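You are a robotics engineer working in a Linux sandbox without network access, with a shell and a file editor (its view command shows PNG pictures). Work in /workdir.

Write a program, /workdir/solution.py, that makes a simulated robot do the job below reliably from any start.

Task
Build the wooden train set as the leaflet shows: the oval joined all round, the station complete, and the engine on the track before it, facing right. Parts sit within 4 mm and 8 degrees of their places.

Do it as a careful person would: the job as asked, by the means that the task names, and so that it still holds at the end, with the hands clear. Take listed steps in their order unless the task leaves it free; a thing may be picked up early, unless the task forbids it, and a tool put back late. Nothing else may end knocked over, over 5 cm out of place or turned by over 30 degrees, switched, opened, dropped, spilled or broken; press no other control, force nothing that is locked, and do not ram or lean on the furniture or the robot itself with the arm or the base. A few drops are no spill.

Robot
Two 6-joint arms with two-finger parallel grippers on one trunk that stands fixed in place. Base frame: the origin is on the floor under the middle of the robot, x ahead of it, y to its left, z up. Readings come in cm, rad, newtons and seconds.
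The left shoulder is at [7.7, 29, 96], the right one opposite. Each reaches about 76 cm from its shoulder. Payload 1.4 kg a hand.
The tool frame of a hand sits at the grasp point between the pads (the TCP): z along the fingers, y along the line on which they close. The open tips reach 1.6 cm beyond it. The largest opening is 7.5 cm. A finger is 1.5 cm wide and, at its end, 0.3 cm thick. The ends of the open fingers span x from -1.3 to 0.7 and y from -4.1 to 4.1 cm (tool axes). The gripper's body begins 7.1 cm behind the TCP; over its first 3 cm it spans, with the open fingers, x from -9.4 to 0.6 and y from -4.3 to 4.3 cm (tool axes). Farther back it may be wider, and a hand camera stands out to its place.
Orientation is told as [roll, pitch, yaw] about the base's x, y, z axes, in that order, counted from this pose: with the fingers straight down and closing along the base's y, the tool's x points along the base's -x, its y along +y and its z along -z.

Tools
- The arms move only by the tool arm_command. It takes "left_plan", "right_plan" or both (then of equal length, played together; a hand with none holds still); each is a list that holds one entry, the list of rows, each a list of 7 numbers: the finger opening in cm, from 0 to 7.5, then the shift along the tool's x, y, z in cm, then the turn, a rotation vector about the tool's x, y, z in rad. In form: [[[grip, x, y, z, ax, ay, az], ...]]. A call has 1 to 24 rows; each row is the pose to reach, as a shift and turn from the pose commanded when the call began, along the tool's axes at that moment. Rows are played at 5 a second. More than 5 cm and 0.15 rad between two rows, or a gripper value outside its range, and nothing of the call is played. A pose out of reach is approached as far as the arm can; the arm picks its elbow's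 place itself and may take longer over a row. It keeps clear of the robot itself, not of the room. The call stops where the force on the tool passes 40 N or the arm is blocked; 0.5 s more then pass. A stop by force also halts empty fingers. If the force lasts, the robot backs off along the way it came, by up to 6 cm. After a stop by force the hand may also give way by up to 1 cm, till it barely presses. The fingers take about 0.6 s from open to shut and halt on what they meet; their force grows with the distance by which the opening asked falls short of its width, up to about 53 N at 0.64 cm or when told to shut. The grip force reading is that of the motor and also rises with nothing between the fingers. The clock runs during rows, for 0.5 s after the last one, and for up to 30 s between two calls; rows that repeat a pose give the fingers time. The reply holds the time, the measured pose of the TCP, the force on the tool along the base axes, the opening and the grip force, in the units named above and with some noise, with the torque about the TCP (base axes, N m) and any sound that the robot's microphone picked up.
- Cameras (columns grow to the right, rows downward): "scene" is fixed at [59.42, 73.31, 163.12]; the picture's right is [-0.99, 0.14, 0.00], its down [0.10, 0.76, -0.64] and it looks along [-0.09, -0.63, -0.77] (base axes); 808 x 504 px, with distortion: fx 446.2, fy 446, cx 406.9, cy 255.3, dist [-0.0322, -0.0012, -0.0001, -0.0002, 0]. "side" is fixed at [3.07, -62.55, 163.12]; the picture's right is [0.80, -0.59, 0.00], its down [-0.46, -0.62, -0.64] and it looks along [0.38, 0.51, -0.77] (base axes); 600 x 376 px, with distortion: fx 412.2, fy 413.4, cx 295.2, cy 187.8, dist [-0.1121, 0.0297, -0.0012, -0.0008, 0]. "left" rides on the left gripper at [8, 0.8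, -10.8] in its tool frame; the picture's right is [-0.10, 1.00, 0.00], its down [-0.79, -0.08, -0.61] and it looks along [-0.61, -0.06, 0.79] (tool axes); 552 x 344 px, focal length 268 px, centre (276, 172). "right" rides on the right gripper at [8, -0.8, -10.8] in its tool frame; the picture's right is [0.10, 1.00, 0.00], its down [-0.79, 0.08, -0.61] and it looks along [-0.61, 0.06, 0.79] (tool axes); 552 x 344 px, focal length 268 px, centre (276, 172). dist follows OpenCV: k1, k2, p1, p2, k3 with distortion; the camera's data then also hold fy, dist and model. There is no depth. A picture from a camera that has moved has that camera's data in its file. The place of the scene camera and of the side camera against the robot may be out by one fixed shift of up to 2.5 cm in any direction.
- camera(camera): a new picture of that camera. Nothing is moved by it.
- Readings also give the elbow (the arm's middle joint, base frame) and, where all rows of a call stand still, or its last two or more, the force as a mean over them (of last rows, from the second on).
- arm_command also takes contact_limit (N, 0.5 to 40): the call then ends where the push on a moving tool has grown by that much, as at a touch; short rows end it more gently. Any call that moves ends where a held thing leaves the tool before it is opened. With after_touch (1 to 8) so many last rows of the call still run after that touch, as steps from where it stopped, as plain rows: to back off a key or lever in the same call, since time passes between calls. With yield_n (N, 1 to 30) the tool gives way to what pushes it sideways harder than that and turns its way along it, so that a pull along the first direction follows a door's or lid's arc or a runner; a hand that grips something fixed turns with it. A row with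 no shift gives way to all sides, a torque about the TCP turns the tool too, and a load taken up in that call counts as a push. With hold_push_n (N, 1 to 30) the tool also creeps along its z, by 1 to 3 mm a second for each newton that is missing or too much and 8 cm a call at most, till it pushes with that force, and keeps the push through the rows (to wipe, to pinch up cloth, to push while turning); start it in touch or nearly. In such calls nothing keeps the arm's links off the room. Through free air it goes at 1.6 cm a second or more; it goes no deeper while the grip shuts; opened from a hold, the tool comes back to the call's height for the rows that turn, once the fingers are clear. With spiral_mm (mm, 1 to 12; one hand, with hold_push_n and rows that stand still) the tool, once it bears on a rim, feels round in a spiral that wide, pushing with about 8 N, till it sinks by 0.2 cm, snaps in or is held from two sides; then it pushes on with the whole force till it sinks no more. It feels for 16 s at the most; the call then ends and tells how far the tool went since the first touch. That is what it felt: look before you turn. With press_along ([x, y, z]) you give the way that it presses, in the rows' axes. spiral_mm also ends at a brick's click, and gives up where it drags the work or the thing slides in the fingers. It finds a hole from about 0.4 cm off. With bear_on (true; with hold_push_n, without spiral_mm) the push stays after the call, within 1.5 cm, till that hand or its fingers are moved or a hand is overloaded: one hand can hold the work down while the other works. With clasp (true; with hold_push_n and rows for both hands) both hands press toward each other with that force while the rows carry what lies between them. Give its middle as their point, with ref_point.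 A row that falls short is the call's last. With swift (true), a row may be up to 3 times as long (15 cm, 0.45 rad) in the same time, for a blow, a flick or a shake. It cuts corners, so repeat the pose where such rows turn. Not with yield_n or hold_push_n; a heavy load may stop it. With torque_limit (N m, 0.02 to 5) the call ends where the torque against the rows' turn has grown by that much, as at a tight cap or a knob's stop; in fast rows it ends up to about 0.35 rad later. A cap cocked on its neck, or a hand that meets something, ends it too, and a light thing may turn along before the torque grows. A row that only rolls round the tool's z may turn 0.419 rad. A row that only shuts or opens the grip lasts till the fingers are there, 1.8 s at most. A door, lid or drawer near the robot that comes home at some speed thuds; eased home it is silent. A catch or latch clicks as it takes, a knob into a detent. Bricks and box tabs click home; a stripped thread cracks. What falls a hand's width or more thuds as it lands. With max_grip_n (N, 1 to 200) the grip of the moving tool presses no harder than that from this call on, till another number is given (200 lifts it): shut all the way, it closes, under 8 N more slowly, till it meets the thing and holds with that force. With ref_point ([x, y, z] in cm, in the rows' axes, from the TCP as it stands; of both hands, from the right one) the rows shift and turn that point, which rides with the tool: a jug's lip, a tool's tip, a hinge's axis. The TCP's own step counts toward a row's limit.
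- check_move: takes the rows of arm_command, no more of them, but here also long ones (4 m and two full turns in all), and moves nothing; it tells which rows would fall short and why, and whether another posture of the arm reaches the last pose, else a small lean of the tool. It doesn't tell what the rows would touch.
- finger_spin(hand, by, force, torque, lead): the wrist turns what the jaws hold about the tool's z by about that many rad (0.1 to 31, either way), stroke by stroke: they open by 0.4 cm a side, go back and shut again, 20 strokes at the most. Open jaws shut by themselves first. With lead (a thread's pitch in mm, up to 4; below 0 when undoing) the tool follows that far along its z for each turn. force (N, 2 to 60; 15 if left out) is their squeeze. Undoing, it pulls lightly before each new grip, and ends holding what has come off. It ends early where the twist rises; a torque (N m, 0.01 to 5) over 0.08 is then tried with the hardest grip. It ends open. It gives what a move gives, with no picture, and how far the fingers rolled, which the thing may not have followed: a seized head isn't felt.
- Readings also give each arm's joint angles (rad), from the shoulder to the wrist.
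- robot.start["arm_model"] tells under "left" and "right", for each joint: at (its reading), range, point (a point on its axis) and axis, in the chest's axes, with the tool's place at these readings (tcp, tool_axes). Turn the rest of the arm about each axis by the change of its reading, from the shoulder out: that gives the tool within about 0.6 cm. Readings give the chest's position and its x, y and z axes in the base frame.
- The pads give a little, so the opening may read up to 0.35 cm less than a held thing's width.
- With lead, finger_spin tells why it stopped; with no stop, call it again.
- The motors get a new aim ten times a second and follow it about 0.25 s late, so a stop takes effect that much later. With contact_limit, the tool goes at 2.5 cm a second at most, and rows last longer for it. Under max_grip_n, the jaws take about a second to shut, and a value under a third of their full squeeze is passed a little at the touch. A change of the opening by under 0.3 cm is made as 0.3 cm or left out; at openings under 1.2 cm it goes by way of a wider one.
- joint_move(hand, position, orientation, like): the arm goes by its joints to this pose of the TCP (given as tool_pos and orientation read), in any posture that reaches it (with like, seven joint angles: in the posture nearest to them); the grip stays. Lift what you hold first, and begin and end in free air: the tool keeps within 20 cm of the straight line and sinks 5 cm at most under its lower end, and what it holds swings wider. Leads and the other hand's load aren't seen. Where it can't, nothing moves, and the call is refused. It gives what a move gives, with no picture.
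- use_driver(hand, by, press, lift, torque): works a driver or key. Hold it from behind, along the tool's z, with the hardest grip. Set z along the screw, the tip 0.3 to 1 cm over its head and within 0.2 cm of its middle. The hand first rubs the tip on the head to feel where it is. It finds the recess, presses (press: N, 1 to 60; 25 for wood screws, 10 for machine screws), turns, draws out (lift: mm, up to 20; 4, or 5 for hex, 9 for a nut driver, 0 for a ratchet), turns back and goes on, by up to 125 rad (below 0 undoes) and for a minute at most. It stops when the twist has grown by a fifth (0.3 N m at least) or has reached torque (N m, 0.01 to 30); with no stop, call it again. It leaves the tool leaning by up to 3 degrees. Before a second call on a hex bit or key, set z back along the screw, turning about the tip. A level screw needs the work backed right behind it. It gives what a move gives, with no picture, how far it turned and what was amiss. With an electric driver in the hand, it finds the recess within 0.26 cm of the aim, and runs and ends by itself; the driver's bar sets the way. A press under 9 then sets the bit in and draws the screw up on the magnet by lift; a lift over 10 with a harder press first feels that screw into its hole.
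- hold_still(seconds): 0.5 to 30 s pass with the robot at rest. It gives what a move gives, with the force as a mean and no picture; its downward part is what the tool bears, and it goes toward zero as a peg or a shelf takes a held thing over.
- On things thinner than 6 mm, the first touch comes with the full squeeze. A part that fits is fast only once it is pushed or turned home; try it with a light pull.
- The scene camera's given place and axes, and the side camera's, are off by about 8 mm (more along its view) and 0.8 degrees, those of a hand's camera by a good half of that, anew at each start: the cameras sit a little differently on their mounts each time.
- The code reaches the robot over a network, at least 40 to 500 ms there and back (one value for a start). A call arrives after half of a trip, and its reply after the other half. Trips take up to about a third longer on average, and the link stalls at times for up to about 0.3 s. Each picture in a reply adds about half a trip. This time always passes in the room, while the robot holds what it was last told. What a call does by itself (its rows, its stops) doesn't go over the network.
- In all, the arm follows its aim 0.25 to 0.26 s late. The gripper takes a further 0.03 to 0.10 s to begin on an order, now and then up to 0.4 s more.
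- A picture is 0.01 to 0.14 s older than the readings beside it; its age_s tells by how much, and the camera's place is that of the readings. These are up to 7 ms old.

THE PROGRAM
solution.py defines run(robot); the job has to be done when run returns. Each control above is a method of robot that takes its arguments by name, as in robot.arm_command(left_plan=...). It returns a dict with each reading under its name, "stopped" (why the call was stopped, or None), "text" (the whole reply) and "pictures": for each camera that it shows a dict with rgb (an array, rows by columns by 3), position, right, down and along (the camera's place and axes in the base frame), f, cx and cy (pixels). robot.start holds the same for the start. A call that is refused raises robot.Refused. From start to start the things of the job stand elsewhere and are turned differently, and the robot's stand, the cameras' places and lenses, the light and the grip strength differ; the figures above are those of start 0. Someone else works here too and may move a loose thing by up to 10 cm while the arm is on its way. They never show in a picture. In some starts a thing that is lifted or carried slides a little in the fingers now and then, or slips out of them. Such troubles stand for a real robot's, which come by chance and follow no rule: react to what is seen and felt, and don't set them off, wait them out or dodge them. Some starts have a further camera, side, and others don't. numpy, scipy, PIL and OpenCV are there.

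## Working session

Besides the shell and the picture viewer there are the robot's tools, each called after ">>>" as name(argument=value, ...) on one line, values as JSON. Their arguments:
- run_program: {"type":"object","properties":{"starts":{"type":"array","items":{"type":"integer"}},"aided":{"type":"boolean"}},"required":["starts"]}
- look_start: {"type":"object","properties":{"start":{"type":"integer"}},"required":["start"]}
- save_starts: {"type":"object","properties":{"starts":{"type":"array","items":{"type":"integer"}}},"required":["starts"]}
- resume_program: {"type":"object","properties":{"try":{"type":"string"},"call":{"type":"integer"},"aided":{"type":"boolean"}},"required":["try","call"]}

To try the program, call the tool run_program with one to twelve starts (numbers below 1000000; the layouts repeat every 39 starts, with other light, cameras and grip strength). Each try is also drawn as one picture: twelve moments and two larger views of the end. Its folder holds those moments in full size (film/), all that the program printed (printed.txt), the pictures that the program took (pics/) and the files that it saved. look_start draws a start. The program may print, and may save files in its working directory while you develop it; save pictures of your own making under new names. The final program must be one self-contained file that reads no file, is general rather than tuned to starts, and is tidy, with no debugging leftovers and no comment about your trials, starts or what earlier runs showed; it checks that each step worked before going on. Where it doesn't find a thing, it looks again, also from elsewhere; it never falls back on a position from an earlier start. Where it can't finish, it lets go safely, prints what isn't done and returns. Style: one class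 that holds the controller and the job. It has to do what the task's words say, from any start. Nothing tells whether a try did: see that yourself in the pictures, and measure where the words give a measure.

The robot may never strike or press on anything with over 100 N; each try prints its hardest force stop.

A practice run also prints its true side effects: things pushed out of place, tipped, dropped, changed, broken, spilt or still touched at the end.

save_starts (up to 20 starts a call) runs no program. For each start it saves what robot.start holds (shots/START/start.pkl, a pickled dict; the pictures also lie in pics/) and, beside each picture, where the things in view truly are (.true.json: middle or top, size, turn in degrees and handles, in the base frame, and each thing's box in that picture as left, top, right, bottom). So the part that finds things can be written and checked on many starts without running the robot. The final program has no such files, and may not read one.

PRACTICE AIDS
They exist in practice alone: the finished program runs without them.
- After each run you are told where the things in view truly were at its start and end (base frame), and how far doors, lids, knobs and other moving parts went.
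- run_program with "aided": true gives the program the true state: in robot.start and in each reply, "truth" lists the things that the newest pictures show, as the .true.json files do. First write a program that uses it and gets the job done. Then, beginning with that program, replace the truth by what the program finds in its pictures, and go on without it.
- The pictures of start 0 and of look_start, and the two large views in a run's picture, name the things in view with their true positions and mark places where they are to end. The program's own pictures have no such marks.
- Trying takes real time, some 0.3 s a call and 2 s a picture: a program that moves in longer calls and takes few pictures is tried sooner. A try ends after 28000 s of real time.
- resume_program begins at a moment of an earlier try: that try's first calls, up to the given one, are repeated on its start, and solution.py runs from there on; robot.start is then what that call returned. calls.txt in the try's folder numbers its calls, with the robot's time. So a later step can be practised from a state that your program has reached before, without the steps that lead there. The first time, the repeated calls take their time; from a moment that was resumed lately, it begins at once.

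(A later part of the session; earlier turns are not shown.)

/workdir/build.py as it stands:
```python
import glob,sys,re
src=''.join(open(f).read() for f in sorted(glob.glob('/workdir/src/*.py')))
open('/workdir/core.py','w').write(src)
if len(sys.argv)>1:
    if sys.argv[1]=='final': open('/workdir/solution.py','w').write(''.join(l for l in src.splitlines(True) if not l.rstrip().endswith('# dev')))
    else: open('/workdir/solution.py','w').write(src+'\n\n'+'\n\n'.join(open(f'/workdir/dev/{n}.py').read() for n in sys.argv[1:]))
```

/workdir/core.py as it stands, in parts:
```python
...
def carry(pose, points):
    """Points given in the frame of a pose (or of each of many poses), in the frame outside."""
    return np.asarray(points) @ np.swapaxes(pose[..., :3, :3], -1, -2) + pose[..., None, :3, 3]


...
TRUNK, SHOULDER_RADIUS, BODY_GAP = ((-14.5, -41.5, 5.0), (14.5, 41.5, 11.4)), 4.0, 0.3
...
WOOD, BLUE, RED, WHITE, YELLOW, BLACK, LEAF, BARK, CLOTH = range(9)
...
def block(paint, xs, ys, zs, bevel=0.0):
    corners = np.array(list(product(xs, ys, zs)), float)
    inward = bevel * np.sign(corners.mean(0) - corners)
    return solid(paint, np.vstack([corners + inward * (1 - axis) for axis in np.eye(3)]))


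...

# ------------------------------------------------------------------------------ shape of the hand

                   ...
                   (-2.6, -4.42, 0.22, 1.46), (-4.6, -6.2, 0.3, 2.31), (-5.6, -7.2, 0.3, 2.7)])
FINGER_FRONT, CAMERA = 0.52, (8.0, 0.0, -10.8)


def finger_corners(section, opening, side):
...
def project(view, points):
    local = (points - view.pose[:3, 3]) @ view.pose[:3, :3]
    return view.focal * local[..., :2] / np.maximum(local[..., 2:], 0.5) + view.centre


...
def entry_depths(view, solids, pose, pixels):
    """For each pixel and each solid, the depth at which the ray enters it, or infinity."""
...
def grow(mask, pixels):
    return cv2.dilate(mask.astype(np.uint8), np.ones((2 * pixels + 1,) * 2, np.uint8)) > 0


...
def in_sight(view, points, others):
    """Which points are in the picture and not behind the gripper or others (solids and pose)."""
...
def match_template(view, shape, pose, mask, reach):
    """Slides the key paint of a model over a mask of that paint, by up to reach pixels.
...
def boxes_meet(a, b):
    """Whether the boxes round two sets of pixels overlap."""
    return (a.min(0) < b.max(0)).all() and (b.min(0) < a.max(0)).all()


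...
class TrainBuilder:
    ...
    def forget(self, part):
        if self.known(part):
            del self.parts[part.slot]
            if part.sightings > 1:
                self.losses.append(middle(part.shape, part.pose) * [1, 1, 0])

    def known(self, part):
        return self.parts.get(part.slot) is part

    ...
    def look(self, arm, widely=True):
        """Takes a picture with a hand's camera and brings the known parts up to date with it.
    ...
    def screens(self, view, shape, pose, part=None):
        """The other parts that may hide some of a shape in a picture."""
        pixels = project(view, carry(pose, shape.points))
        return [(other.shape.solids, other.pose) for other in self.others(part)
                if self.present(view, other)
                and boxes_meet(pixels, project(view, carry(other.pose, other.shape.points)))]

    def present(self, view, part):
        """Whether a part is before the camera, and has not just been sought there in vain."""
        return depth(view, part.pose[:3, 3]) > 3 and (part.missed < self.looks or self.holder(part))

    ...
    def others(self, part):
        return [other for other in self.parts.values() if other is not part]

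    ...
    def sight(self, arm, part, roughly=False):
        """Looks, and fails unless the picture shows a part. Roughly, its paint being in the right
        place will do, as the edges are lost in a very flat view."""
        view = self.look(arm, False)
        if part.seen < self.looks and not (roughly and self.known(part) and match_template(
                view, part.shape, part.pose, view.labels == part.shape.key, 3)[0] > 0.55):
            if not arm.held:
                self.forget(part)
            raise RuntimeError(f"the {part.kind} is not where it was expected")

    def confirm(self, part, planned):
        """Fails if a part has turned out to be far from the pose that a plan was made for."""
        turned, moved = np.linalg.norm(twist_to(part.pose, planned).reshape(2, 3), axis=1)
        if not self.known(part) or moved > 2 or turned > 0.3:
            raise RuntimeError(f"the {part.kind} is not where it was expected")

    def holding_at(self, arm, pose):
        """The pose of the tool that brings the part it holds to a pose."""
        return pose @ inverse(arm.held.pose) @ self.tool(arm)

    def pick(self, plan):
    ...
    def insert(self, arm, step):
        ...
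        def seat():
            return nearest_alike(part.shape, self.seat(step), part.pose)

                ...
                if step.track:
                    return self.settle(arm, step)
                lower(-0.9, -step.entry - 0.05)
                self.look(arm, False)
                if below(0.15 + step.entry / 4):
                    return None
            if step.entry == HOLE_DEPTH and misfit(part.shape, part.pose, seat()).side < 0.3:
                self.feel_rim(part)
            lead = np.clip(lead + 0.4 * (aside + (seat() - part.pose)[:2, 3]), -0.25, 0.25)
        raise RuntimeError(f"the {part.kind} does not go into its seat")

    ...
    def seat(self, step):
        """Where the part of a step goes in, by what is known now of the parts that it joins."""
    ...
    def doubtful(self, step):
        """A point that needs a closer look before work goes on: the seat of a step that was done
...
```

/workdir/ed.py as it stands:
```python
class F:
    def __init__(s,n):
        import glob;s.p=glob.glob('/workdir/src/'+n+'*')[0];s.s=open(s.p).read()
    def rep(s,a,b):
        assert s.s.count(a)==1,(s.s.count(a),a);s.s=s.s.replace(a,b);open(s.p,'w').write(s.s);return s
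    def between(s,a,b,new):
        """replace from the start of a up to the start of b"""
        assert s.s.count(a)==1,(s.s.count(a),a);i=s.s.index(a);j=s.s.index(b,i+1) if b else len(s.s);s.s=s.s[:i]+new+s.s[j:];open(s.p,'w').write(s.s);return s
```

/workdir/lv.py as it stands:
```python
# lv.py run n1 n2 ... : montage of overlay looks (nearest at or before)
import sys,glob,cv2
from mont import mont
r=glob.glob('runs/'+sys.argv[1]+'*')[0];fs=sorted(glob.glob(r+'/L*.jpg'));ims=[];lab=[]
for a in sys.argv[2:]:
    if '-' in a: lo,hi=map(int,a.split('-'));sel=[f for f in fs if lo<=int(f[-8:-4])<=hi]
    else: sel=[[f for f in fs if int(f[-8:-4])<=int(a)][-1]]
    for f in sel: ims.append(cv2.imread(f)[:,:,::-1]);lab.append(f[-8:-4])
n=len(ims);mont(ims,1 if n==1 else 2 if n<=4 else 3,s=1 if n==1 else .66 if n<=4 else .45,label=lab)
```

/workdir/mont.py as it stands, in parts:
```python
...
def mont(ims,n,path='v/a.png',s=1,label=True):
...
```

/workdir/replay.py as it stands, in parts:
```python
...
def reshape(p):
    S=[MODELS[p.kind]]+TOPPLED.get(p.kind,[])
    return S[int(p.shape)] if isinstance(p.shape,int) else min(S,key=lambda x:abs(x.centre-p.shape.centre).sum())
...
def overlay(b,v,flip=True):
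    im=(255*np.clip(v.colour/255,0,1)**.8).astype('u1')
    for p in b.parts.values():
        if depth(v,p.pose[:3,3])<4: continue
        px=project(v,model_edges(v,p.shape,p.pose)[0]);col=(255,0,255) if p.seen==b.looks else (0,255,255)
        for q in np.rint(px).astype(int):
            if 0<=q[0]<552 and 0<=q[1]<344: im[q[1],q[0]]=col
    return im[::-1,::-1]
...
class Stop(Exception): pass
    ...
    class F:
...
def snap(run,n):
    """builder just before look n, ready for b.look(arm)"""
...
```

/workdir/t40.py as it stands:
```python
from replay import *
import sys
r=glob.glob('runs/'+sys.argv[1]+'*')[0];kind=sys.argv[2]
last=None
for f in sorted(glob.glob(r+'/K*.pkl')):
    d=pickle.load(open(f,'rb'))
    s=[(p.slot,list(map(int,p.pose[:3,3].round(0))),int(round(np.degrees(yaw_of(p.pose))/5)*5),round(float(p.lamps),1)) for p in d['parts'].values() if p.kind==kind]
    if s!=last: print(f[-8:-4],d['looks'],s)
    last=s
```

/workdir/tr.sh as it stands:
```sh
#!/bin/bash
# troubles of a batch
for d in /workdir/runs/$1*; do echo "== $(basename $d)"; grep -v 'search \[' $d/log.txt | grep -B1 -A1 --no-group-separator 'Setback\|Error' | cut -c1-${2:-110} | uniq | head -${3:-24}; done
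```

View /workdir/v/a.png

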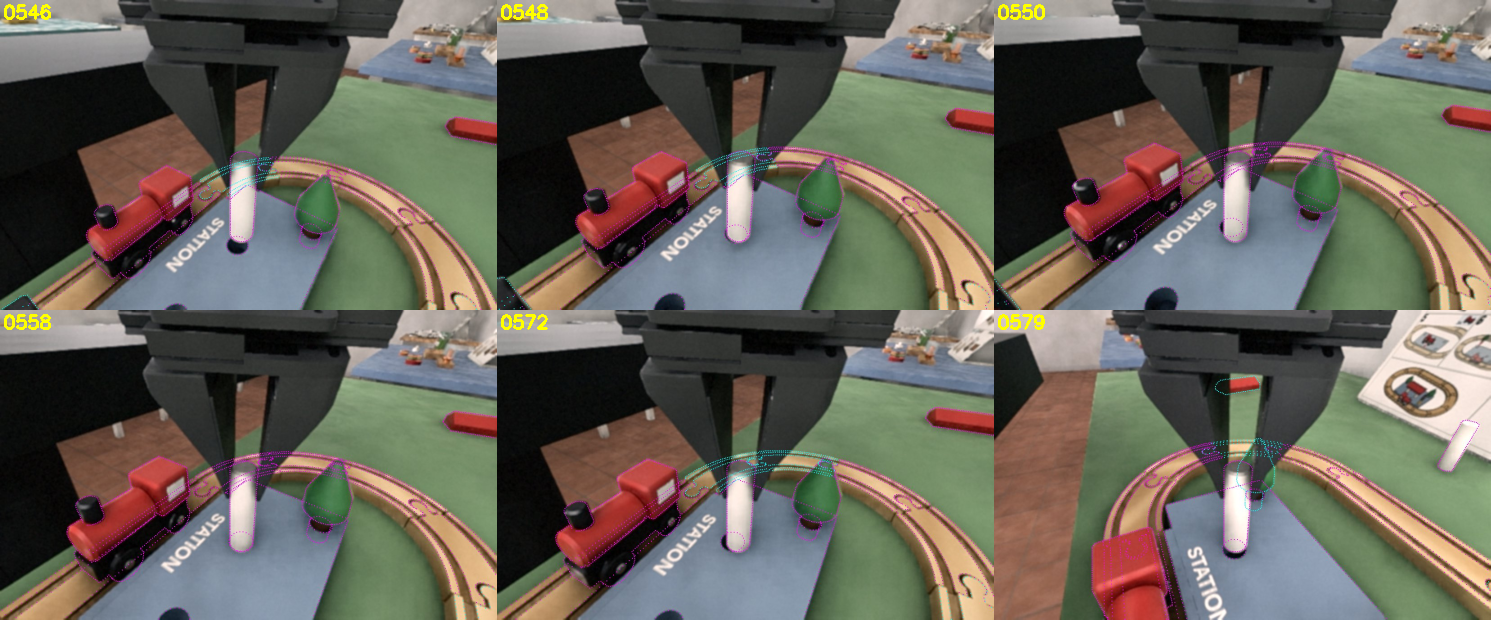

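```bash
cd /workdir && python3 t40.py 040_start88 roof 2>&1 | tail -12 | cut -c1-150; python3 lv.py 040_start88 315-319 343 358 578 582 584
```

```text
0458 170 [(3, [32, 22, 0], 150, 0.0)]
0467 173 [(3, [32, 24, 0], 155, 0.0)]
0476 177 [(3, [32, 24, -1], 155, 0.0)]
0479 178 [(3, [32, 23, 0], 155, 0.0)]
0482 179 [(3, [32, 22, 0], 150, 0.0)]
0484 180 [(3, [32, 22, 0], 155, 0.0)]
0582 213 []
0586 215 [(3, [32, 22, 0], 150, 0.0)]
0595 218 [(3, [32, 22, 3], 150, 0.0)]
0597 219 [(3, [31, -7, 8], 90, 0.0)]
0599 220 [(3, [32, -6, 7], 90, 0.0)]
0601 221 [(3, [32, -6, 6], 90, 0.0)]
```

View /workdir/v/a.png

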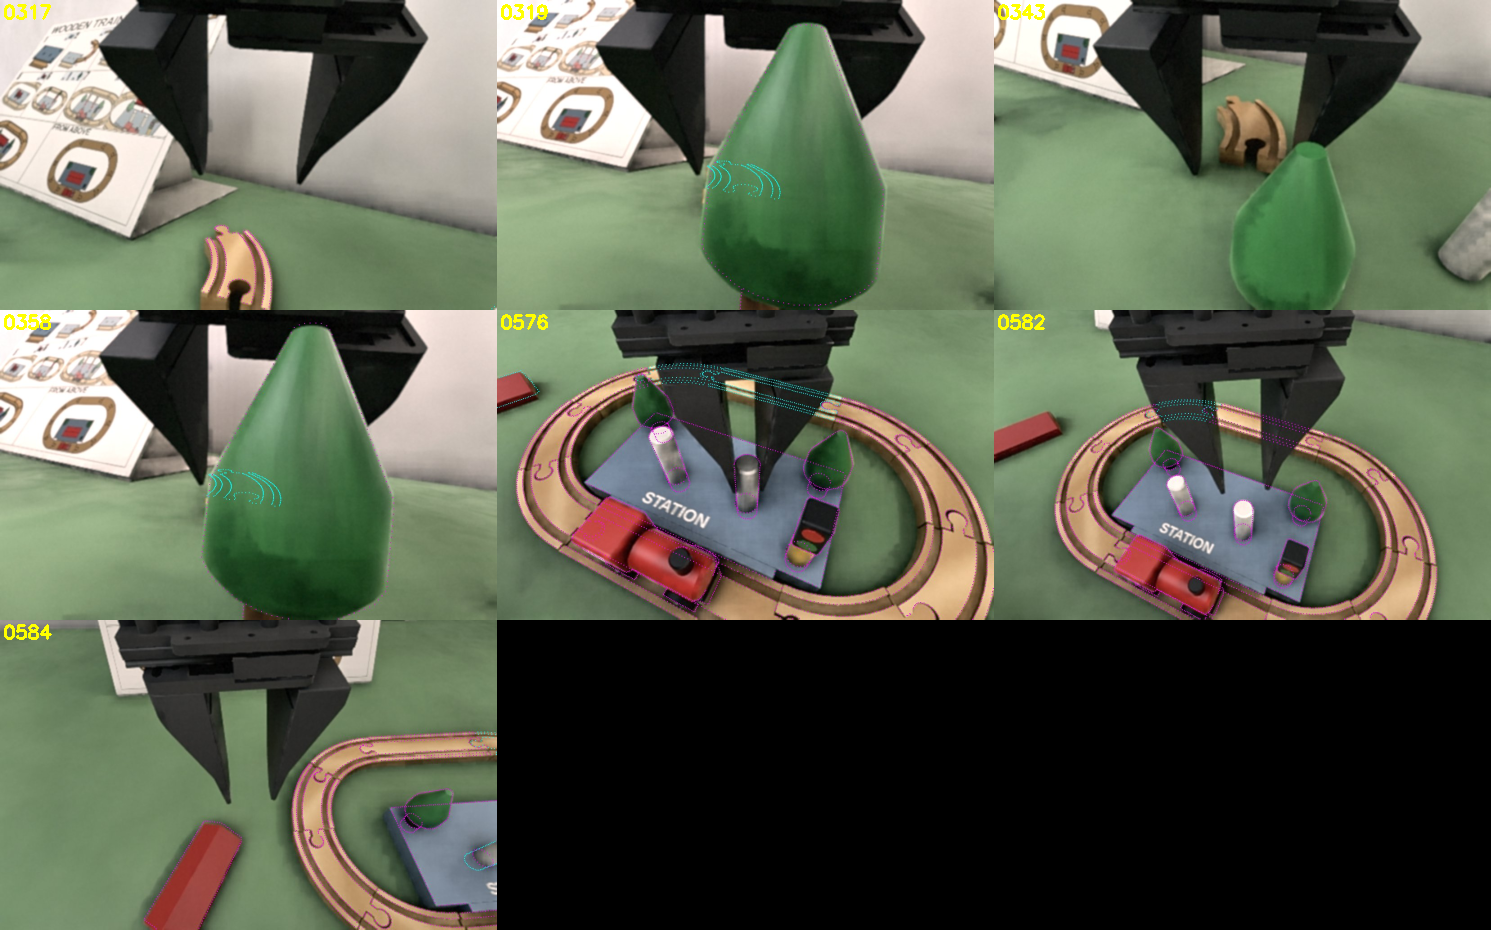

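```bash
cd /workdir && sed -n '/\[273 t/,$p' runs/040_start83/log.txt | cut -c1-130 | head -16; python3 lv.py 040_start83 274-304
```

```text
[273 t=346] step 9 curve [ 18.18 -22.2 ] inf True False
[273 t=346] aside curve [ 18.18 -22.2 ] inf
[273 t=346] drag curve 4.62 (array([6.76, 1.81, 0.  ]), np.False_)
Setback: the curve is not where it was expected
[280 t=358] doubt 9 [ 18.39 -22.64   0.6 ]
[282 t=362] step 9 curve [ 18.16 -22.18] inf True False
[282 t=362] aside curve [ 18.16 -22.18] inf
[282 t=362] drag curve 4.68 (array([6.76, 1.81, 0.  ]), np.False_)
Setback: the curve is not where it was expected
[290 t=373] doubt 9 [ 18.43 -22.68   0.6 ]
[292 t=379] step 9 curve [ 18.19 -22.19] inf True False
[292 t=379] aside curve [ 18.19 -22.19] inf
[292 t=379] drag curve 4.73 (array([6.76, 1.81, 0.  ]), np.False_)
[301 t=395] doubt 9 [ 23.63 -21.29   0.6 ]
[303 t=400] step 9 curve [ 23.49 -20.77] 3.63 True 0.0
  [310] grip curve r d=[ 1.6  0.8 -0. ] rot=[ 0.2 -0.3  0. ] q=0.99 w=5.42
```

View /workdir/v/a.png

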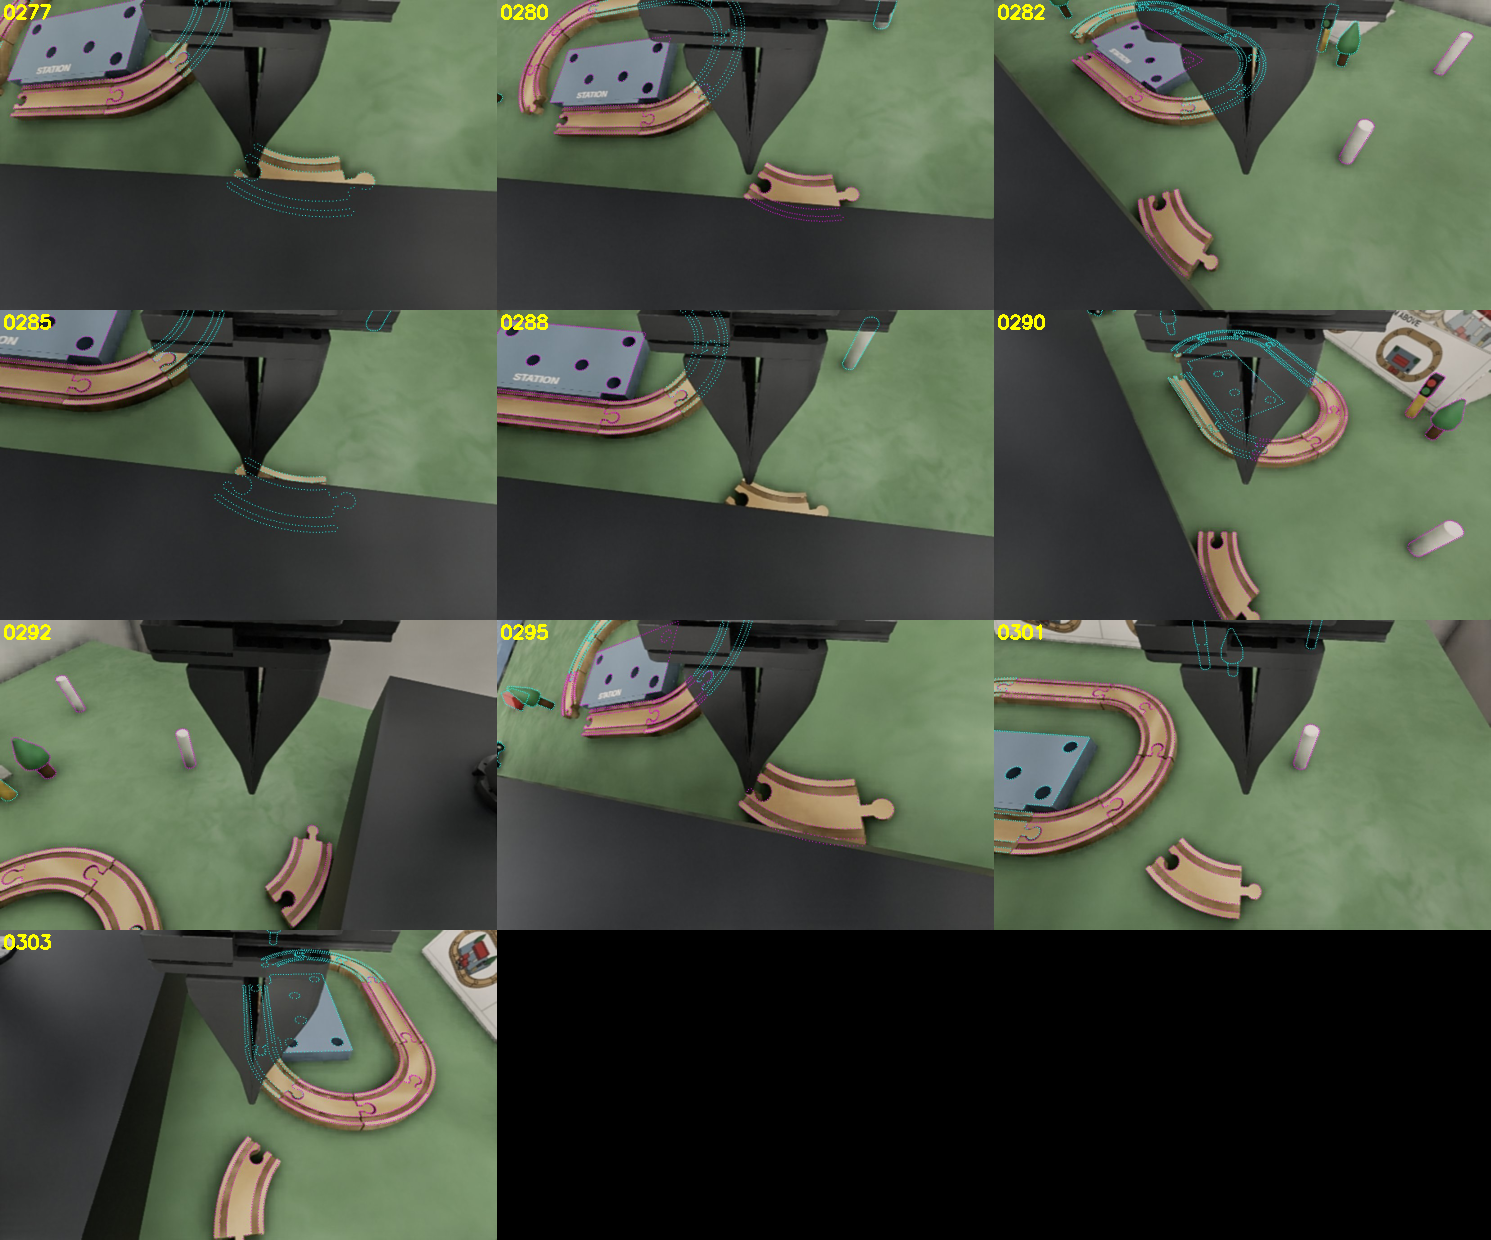

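```bash
cd /workdir && cat replay.py | head -60; cat t42.py | head -30
```

```text
from dv import *
def reshape(p):
    S=[MODELS[p.kind]]+TOPPLED.get(p.kind,[])
    return S[int(p.shape)] if isinstance(p.shape,int) else min(S,key=lambda x:abs(x.centre-p.shape.centre).sum())
def load(path):
    f=open(path+'/calls.pkl','rb');L=[]
    while True:
        try: L.append(pickle.load(f))
        except EOFError: return L
class Fake:
    class Refused(Exception): pass
    def __init__(s,path): s.L=load(path);s.start=s.L[0][2];s.i=0
    def __getattr__(s,name):
        def call(**kw):
            s.i+=1;n,k,r=s.L[s.i];assert n==name,(n,name,s.i);return r
        return call
def overlay(b,v,flip=True):
    im=(255*np.clip(v.colour/255,0,1)**.8).astype('u1')
    for p in b.parts.values():
        if depth(v,p.pose[:3,3])<4: continue
        px=project(v,model_edges(v,p.shape,p.pose)[0]);col=(255,0,255) if p.seen==b.looks else (0,255,255)
        for q in np.rint(px).astype(int):
            if 0<=q[0]<552 and 0<=q[1]<344: im[q[1],q[0]]=col
    return im[::-1,::-1]
import zlib,glob,os
def state(path):
    b=TrainBuilder(None);b.__dict__.update(pickle.loads(zlib.decompress(open(path,'rb').read())))
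    for p in b.parts.values(): p.shape=reshape(p)
    b.__dict__.setdefault('unfound',[])
    return b
class Stop(Exception): pass
def upto(run,n):
    """builder replayed to just before call n (needs unchanged decisions)"""
    r=glob.glob('/workdir/runs/'+run+'*')[0];S=[f for f in sorted(glob.glob(r+'/S*.pkl')) if int(f[-8:-4])<n][-1]
    b=state(S);L=load(r);n0=int(S[-8:-4]);off=int(open(r+'/off').read()) if os.path.exists(r+'/off') else 0
    class F:
        Refused=Stop;i=n0
        def __getattr__(s,name):
            def call(**kw):
                s.i+=1
                if s.i==n: raise Stop
                k,_,rep=L[s.i-off];assert k==name,(k,name,s.i);return rep
            return call
    b.robot=F();b.note=b.say=b.save=lambda *a:None
    try: b.carry_on()
    except Stop: pass
    return b,L[n-off][2]
_L={}
def snap(run,n):
    """builder just before look n, ready for b.look(arm)"""
    r=glob.glob('/workdir/runs/'+run+'*')[0]
    if r not in _L: _L.clear();_L[r]=load(r)
    off=int(open(r+'/off').read()) if os.path.exists(r+'/off') else 0
    _,kw,rep=_L[r][n-off];b=TrainBuilder(Record(camera=lambda **k:rep));b.__dict__.update(pickle.load(open(r+'/K%04d.pkl'%n,'rb')))
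    for p in b.parts.values(): p.shape=reshape(p)
    for a in b.arms: a.held=b.parts.get(a.held)
    for p in b.parts.values(): p.lamps=float(np.max(p.lamps))
    if b.site is not None:
        b.take_stock()
        for i in range(max([0]+[k+1 for k,p in enumerate(b.occupants) if p])): b.tallies['done',i]=1
# detection on old looks: t42 RUN lo hi kind
from replay import *
r=glob.glob('runs/'+sys.argv[1]+'*')[0];kind=sys.argv[4];np.set_printoptions(precision=1,suppress=True)
S=state([f for f in sorted(glob.glob(r+'/S*.pkl')) if int(f[-8:-4])<=int(sys.argv[2])][-1])
ims=[];lab=[]
for f in sorted(glob.glob(r+'/K*.pkl')):
    n=int(f[-8:-4])
    if not int(sys.argv[2])<=n<=int(sys.argv[3]): continue
    b,arm,pic=snap(sys.argv[1],n);b.top=S.top;v=b.look(arm)
    got=[(p.pose[:3,3],np.degrees(yaw_of(p.pose)).round(),hasattr(p.shape,'upright'),round(p.quality,2),p.seen==b.looks) for p in b.parts.values() if p.kind==kind]
    at=np.array(list(map(float,sys.argv[5].split(','))));vis=in_sight(v,at[None],[])[0]
    if vis or got: print(n,'vis',vis,'dist',np.linalg.norm(at-v.pose[:3,3]).round(),got)
    if vis:
        x,y=np.rint(project(v,at)).astype(int);im=np.pad(overlay(b,v)[::-1,::-1],((60,60),(60,60),(0,0)));ims.append(im[y:y+120,x:x+120][::-1,::-1]);lab.append(str(n))
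from mont import mont
if ims: mont(ims[:18],6,s=2,label=lab[:18])
```

```bash
cd /workdir && cat > t48.py <<'EOF'
from replay import *
from mont import mont
T=[block(BLACK,*np.transpose(TRUNK))]
ims=[];lab=[]
for run,n in [('040_start83',277),('040_start83',282),('040_start83',285),('040_start83',292),('040_start83',295),('040_start83',303)]:
    b,arm,pic=snap(run,n);v=b.look(arm);im=overlay(b,v)[::-1,::-1].copy()
    g=np.stack(np.meshgrid(np.arange(552),np.arange(344)),-1).reshape(-1,2).astype(float)
    m=np.isfinite(entry_depths(v,T,np.eye(4),g)[:,0]).reshape(344,552)
    im[grow(m,1)&~m]=(255,255,0);ims.append(im[::-1,::-1]);lab.append(str(n));print(n,v.pose[:3,3].round(1))
mont(ims,3,s=.9,label=lab)
EOF
python3 build.py; python3 t48.py
```

```text
277 [ 15.4 -24.7  18.2]
282 [ 17.4 -32.5  23.4]
285 [ 14.6 -20.8  18.6]
292 [ 20.  -13.2  25.8]
295 [ 16.9 -27.7  17.1]
303 [ 23.8 -26.4  23.9]
```

View /workdir/v/a.png

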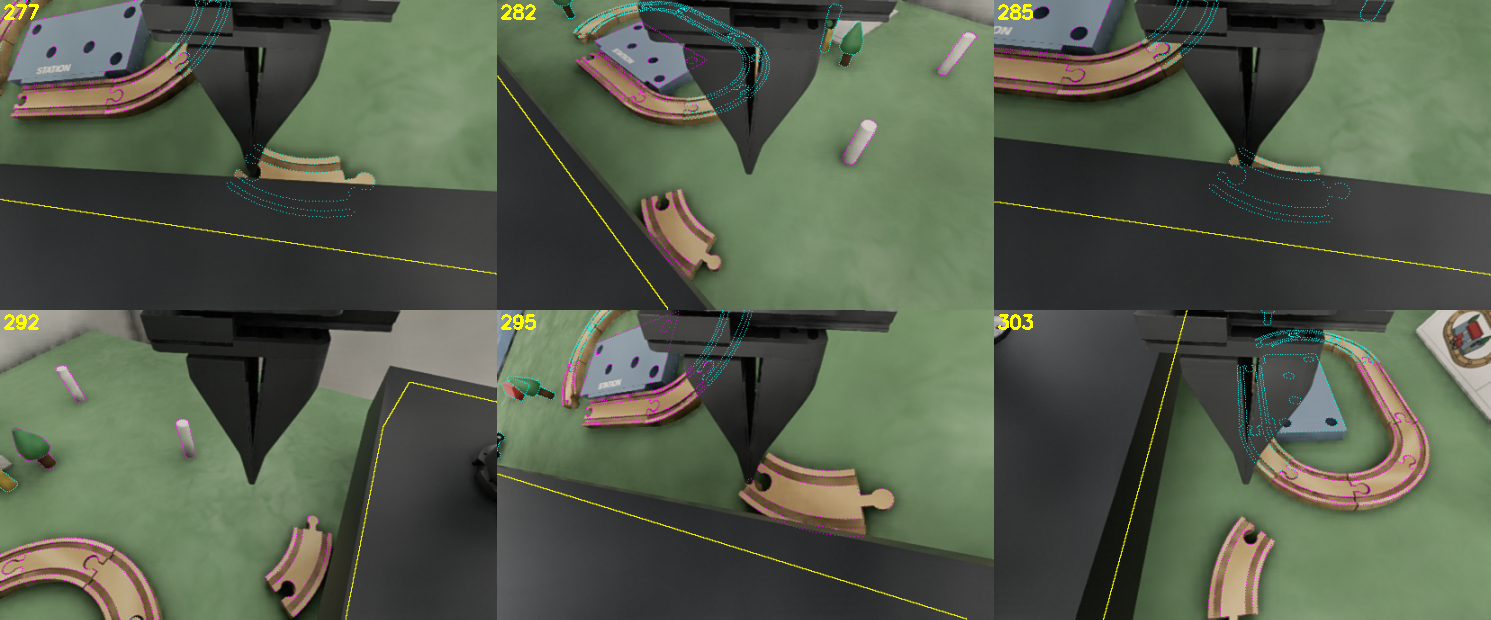

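```bash
cd /workdir && cat > p2.py <<'EOF'
from ed import F
F('50').rep('''        """The other parts that may hide some of a shape in a picture."""
        pixels = project(view, carry(pose, shape.points))
        return [(other.shape.solids, other.pose) for other in self.others(part)
                if self.present(view, other)
                and boxes_meet(pixels, project(view, carry(other.pose, other.shape.points)))]
''','''        """What may hide some of a shape in a picture: other parts, and the robot's trunk."""
        pixels = project(view, carry(pose, shape.points))
        trunk = [([TRUNK_SOLID], np.eye(4))] if view.pose[0, 3] < TRUNK[1][0] + 4 else []
        return trunk + [
            (other.shape.solids, other.pose) for other in self.others(part)
            if self.present(view, other)
            and boxes_meet(pixels, project(view, carry(other.pose, other.shape.points)))]
''')
F('30').rep('''FINGER_FRONT, CAMERA = 0.52, (8.0, 0.0, -10.8)
''','''FINGER_FRONT, CAMERA = 0.52, (8.0, 0.0, -10.8)
TRUNK_SOLID = block(BLACK, *np.transpose(TRUNK) + np.outer((1.8, 1.5, 0.6), (-1, 1)))
''').rep("------ shape of the hand","----- shape of the robot")
F('60').between('''        """Looks, and fails unless the picture shows a part.''','''    def confirm(''','''        """Looks, and fails unless the picture shows a part. Roughly, its paint being in the right
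        place will do, as edges are lost in a very flat view. One that stands behind something
        passes too, but counts as doubtful till it is seen again."""
        view = self.look(arm, False)
        shape, pose = part.shape, part.pose
        if part.seen == self.looks:
            return
        if roughly and self.known(part):
            if match_template(view, shape, pose, view.labels == shape.key, 3)[0] > 0.55:
                return
            screens = self.screens(view, shape, pose, part)
            if not arm.held and in_sight(view, carry(pose, shape.points), screens).mean() < 0.3:
                part.sightings = 1
                return
        if not arm.held:
            self.forget(part)
        raise RuntimeError(f"the {part.kind} is not where it was expected")

''').rep("(seat() - part.pose)[:2, 3]), -0.25, 0.25)","(seat() - part.pose)[:2, 3]), -0.35, 0.35)")
EOF
python3 p2.py; python3 build.py final; python3 lint.py | grep -v "^unused local\|^shadows"; cat > t49.py <<'EOF'
from replay import *
for run,n,at in [('040_start83',277,(18,-22)),('040_start83',285,(18,-22)),('040_start83',295,(18,-22)),('040_start88',319,(63,-15)),('040_start88',358,(63,-15)),('040_start88',343,(63,-15))]:
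    b,arm,pic=snap(run,n);ps=[p for p in b.parts.values() if np.linalg.norm(p.pose[:2,3]-at)<3]
    if not ps: print(n,'none');continue
    p=ps[0];p0=p.pose.copy()
    try: b.sight(arm,p,True);print(n,'ok',p.seen==b.looks,p.sightings,(10*(p.pose-p0)[:3,3]).round(1))
    except RuntimeError as e: print(n,e,b.known(p),in_sight(arm.view,carry(p.pose,p.shape.points),b.screens(arm.view,p.shape,p.pose,p)).mean())
print(TRUNK_SOLID.points.min(0),TRUNK_SOLID.points.max(0))
EOF
python3 t49.py
```

```text
unused ['run', '__init__']
attrs never read set()
277 the curve is not where it was expected False 0.5238095238095238
285 ok False 1 [ 0. -0.  0.]
295 ok True 3 [-0.   0.2  0. ]
319 ok False 1 [ 0.1  0.  -0. ]
358 ok False 1 [-0. -0.  0.]
343 the curve is not where it was expected False 1.0
[-16.3 -43.    4.4] [16.3 43.  12. ]
```

```bash
cd /workdir && cat > p2.py <<'EOF'
from ed import F
F('60').between('''        """Looks, and fails unless the picture shows a part.''','''        if not arm.held:
            self.forget(part)''','''        """Looks, and fails unless the picture shows a part. Roughly, its paint will do, as far as
        nothing screens it, since edges are lost in a very flat view. It then counts as doubtful."""
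        view = self.look(arm, False)
        shape, pose = part.shape, part.pose
        if part.seen == self.looks:
            return
        if roughly and self.known(part):
            screens = self.screens(view, shape, pose, part)
            share = 1 if arm.held else in_sight(view, carry(pose, shape.points), screens).mean()
            overlap = match_template(view, shape, pose, view.labels == shape.key, 3)[0]
            if overlap > 0.8 * (share - 0.3):
                part.sightings = 1
                return
''')
EOF
python3 p2.py; python3 build.py final; python3 lint.py | grep -v "^unused local\|^shadows"; python3 t49.py; python3 build.py rec log drop main; cat dev/drop.py | head -5
```

```text
unused ['run', '__init__']
attrs never read set()
277 ok False 1 [ 0. -0. -0.]
285 ok False 1 [ 0. -0.  0.]
295 ok True 3 [-0.   0.2  0. ]
319 ok False 1 [ 0.1  0.  -0. ]
358 ok False 1 [-0. -0.  0.]
343 the curve is not where it was expected False 1.0
[-16.3 -43.    4.4] [16.3 43.  12. ]
class Dev(Dev):
    """lets parts fall, to practise finding them again"""
    DROPS={11:(14,32,3,.5,.3),12:(2,8,5,.6,-.5),13:(-20,30,3,.6,.8),14:(-1,19.5,4,.5,1.2),15:(26,16,3,.5,-.6)}
    def insert(s,arm,step):
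        if step.index in s.DROPS and not s.tallies['drop',step.index]:
```

>>> run_program(starts=[86,113,81])

```text
start 86: the program ran to its end; ended at 1232 s after 772 calls; force stops 0; side effects: none; picture: runs/041_start86/film.png
truly, at the start (base frame, cm): toy station middle [37.0, 7.5, 74.9], turned 155.0 degrees; curved track middle [51.2, -12.1, 74.6], turned -74.0 degrees; curved track middle [41.9, -14.5, 74.6], turned 83.0 degrees; curved track middle [34.0, -15.0, 74.6], turned -104.0 degrees; curved track middle [21.7, -12.3, 74.6], turned -71.0 degrees; straight track middle [35.9, -29.0, 74.6], turned -1.0 degrees; curved track middle [59.3, 43.0, 74.6], turned -167.0 degrees; curved track middle [43.3, 26.4, 74.6], turned -92.0 degrees; curved track middle [35.5, 33.8, 74.6], turned 73.0 degrees; curved track middle [25.6, 33.2, 74.6], turned -103.0 degrees; toy engine middle [32.1, 50.3, 76.6], turned -3.0 degrees; roof post middle [23.0, -24.5, 77.0], turned 140.0 degrees; roof post middle [60.5, -30.0, 77.0], turned -71.0 degrees; toy signal middle [50.2, -21.2, 77.5], turned -126.0 degrees; toy tree middle [53.9, 19.2, 77.3], turned 125.0 degrees; toy tree middle [62.6, -20.3, 77.3], turned 148.0 degrees
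truly, at the end (base frame, cm): toy station middle [30.7, 6.1, 74.9], turned -90.0 degrees; curved track middle [45.2, -4.4, 74.6], turned 67.0 degrees; curved track middle [40.1, -9.8, 74.6], turned 23.0 degrees; curved track middle [32.7, -10.3, 74.6], turned -23.0 degrees; curved track middle [26.7, 16.5, 74.6], turned -112.0 degrees; straight track middle [46.0, 7.0, 74.6], turned 90.0 degrees; curved track middle [31.7, 22.1, 74.6], turned -157.0 degrees; curved track middle [27.1, -5.3, 74.6], turned -67.0 degrees; curved track middle [44.8, 17.4, 74.6], turned 112.0 degrees; curved track middle [39.2, 22.6, 74.6], turned 158.0 degrees; toy engine middle [25.8, 6.1, 77.5], turned -90.0 degrees; roof post middle [31.8, 9.1, 77.5], turned 108.0 degrees; roof post middle [31.8, 3.0, 77.5], turned 148.0 degrees; toy signal middle [29.9, -1.4, 78.0], turned -90.0 degrees; toy tree middle [35.8, 13.7, 77.8], turned 29.0 degrees; toy tree middle [35.8, -1.4, 77.8], turned -168.0 degrees
5 retries;  [772 t=1232] END sta 0.0/0.0/0, cur 0.7/0.4/0, cur 0.9/0.1/0, cur 1.7/0.1/0, cur 0.7/0.1/1, str 0.6/-0.1/0, cur 1.2/-0.0/0, cur 1.4/-0.1/1, cur 0.6/-0.0/0, cur 0.5/0.1/0, eng 1.0/0.1/1, sig 0.5/0.0/0, tre 1.7/-0.1/0, tre 0.1/-0.1/0, pos 0.6/-0.0/0, pos 0.3/0.0/0, roo 1.1/1.2/1

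start 113: the program ran to its end; ended at 1073 s after 847 calls; force stops 0; side effects: none; picture: runs/041_start113/film.png
truly, at the start (base frame, cm): toy station middle [37.2, 0.9, 74.9], turned 10.0 degrees; curved track middle [55.9, -25.1, 74.6], turned 87.0 degrees; curved track middle [44.6, -23.0, 74.6], turned 121.0 degrees; curved track middle [33.9, -23.5, 74.6], turned -100.0 degrees; curved track middle [24.1, -14.9, 74.6], turned -113.0 degrees; straight track middle [23.4, -46.6, 74.6], turned -99.0 degrees; curved track middle [54.0, 30.5, 74.6], turned -118.0 degrees; curved track middle [49.5, 18.1, 74.6], turned 154.0 degrees; curved track middle [42.0, 28.2, 74.6], turned 17.0 degrees; curved track middle [26.4, 19.9, 74.6], turned -91.0 degrees; toy engine middle [24.6, 42.9, 76.6], turned 15.0 degrees; roof post middle [45.0, -14.2, 77.0], turned -33.0 degrees; roof post middle [54.8, -13.5, 77.0], turned -52.0 degrees; toy signal middle [46.0, -38.3, 77.5], turned -121.0 degrees; toy tree middle [32.4, 20.5, 77.3], turned -110.0 degrees; toy tree middle [68.0, -29.7, 77.3], turned 172.0 degrees
truly, at the end (base frame, cm): toy station middle [30.6, -4.6, 74.9], turned -91.0 degrees; curved track middle [44.8, -15.3, 74.6], turned 66.0 degrees; curved track middle [39.6, -20.9, 74.6], turned 22.0 degrees; curved track middle [26.7, -15.9, 74.6], turned -70.0 degrees; curved track middle [32.1, -21.1, 74.6], turned -24.0 degrees; straight track middle [45.9, -4.0, 74.6], turned 89.0 degrees; curved track middle [44.9, 6.5, 74.6], turned 111.0 degrees; curved track middle [39.5, 11.7, 74.6], turned 157.0 degrees; curved track middle [32.1, 11.5, 74.6], turned -158.0 degrees; curved track middle [26.9, 6.1, 74.6], turned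 -114.0 degrees; toy engine middle [25.8, -4.7, 77.6], turned -93.0 degrees; roof post middle [31.9, -1.6, 77.5], turned 27.0 degrees; roof post middle [31.7, -7.6, 77.5], turned 61.0 degrees; toy signal middle [29.6, -12.1, 78.0], turned -91.0 degrees; toy tree middle [35.9, 2.9, 77.8], turned -122.0 degrees; toy tree middle [35.5, -12.2, 77.8], turned -42.0 degrees
7 retries;  [847 t=1073] END sta 0.0/0.0/0, cur 1.0/-0.1/1, cur 1.9/-0.1/0, cur 1.2/-0.1/0, cur 0.9/-0.1/0, str 0.4/-0.0/0, cur 1.0/0.1/1, cur 0.5/0.1/1, cur 0.8/0.1/1, cur 0.2/0.1/0, eng 2.7/0.1/2, sig 1.4/-0.0/0, tre 1.0/-0.0/0, tre 1.1/0.0/0, pos 0.4/-0.0/0, pos 1.0/-0.0/0, roo 1.2/-0.2/0

start 81: the program ran to its end; ended at 1587 s after 926 calls; force stops 0; side effects: none; picture: runs/041_start81/film.png
truly, at the start (base frame, cm): toy station middle [39.0, -1.8, 74.9], turned 30.0 degrees; curved track middle [51.9, -16.5, 74.6], turned 178.0 degrees; curved track middle [48.7, -25.8, 74.6], turned 83.0 degrees; curved track middle [39.6, -19.6, 74.6], turned -73.0 degrees; curved track middle [27.4, -20.0, 74.6], turned -108.0 degrees; straight track middle [34.6, -42.7, 74.6], turned -2.0 degrees; curved track middle [55.7, 34.5, 74.6], turned 112.0 degrees; curved track middle [45.7, 19.2, 74.6], turned 107.0 degrees; curved track middle [36.7, 28.6, 74.6], turned 84.0 degrees; curved track middle [26.7, 30.7, 74.6], turned -77.0 degrees; toy engine middle [33.6, 47.5, 76.6], turned 71.0 degrees; roof post middle [35.9, -52.0, 77.0], turned -144.0 degrees; roof post middle [60.2, -38.2, 77.0], turned 112.0 degrees; toy signal middle [46.1, -44.5, 77.5], turned -99.0 degrees; toy tree middle [55.4, 43.8, 77.3], turned 87.0 degrees; toy tree middle [67.7, -27.2, 77.3],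 turned -72.0 degrees
truly, at the end (base frame, cm): toy station middle [32.4, -4.2, 74.9], turned -88.0 degrees; curved track middle [42.3, -19.9, 74.6], turned 24.0 degrees; curved track middle [34.8, -20.6, 74.6], turned -21.0 degrees; curved track middle [29.2, -15.7, 74.6], turned -66.0 degrees; curved track middle [47.2, -14.3, 74.6], turned 69.0 degrees; straight track middle [47.7, -2.7, 74.6], turned 92.0 degrees; curved track middle [40.4, 12.5, 74.6], turned 159.0 degrees; curved track middle [46.2, 7.7, 74.6], turned 115.0 degrees; curved track middle [32.9, 11.9, 74.6], turned -157.0 degrees; curved track middle [28.0, 6.3, 74.6], turned -110.0 degrees; toy engine middle [27.6, -4.3, 77.6], turned -87.0 degrees; roof post middle [33.5, -1.2, 77.5], turned 65.0 degrees; roof post middle [33.7, -7.2, 77.5], turned -13.0 degrees; toy signal middle [31.8, -11.8, 78.0], turned -86.0 degrees; toy tree middle [37.3, 3.4, 77.8], turned -3.0 degrees; toy tree middle [37.8, -11.6, 77.8], turned -137.0 degrees
9 retries;  [926 t=1587] END sta 0.0/0.0/0, cur 0.3/0.0/0, cur 0.7/-0.1/0, cur 0.4/-0.1/0, cur 0.3/-0.1/0, str 1.5/-0.1/0, cur 1.7/-0.1/1, cur 1.0/-0.0/0, cur 1.1/-0.0/1, cur 1.3/0.0/1, eng 1.1/0.1/1, sig 1.1/-0.0/2, tre 0.5/-0.1/0, tre 0.3/-0.1/0, pos 0.5/-0.0/0, pos 0.3/0.0/0, roo 0.3/0.0/0
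```

```bash
cd /workdir && ./tr.sh 041 110 30 | grep -v "^ \|dropped on purpose" | grep "==\|Setback"; ls runs/041_start81/film | head -30; ls runs/041_start81/pics | tail -3; python3 build.py rec log main; rm -rf runs/00* runs/01[0-9]_*/L*.jpg; df -h /workdir | tail -1
```

```text
== 041_start113
Setback: the signal is out of reach
Setback: the signal is out of reach
== 041_start81
Setback: the right arm was stopped: stopped in row 5 (right hand): the held thing left the tool; the commanded
Setback: the tree is not where it was expected
Setback: the tree is not where it was expected
Setback: the post is not where it was expected
== 041_start86
00_0s.png
01_53s.png
02_104s.png
03_147s.png
04_231s.png
05_362s.png
06_556s.png
07_724s.png
08_899s.png
09_1058s.png
10_1305s.png
11_1587s.png
988_right.png
990_right.json
990_right.png
/dev/vda        252G   30G   52G  36% /
```

```bash
cd /workdir && grep -n -B6 -A5 "out of reach" runs/041_start113/log.txt | cut -c1-110 | head -40
```

```text
131-  [406] grip curve r d=[ 0.6  0.5 -0.7] rot=[ 0.1 -0.1  0. ] q=0.94 w=5.4
132-  [408] settle curve r d=[-2.4 -1.  -0. ] rot=[-0.2  0.2 -0.6] q=0.97 w=3.96
133-  [410] settle curve r d=[-0.1 -0.9  1.6] rot=[ 0.   0.1 -0.1] q=0.82 w=3.96
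134-  [412] settle curve r d=[-0.  -0.9  1.7] rot=[-0.1  0.1 -0.1] q=0.84 w=3.96
135-[415 t=482] aside signal [ 51.21 -11.45] inf
136-[415 t=482] drag signal inf False
137:Setback: the signal is out of reach
138-[420 t=489] doubt 11 [ 50.15 -14.41  -0.44]
139-[422 t=491] doubt 11 [ 50.05 -14.42  -0.09]
140-[424 t=493] aside signal [ 51.34 -11.28] inf
141-[424 t=493] drag signal inf False
142:Setback: the signal is out of reach
143-[427 t=496] doubt 11 [ 49.71 -14.66   0.75]
144-[429 t=500] aside signal [ 51.17 -11.49] inf
145-[429 t=500] drag signal 2.26 (array([1.81, 6.76, 0.  ]), np.True_)
146-[444 t=531] doubt 11 [ 50.15 -10.88   0.75]
147-[446 t=535] aside signal [51.96 -7.9 ] 9.53
```

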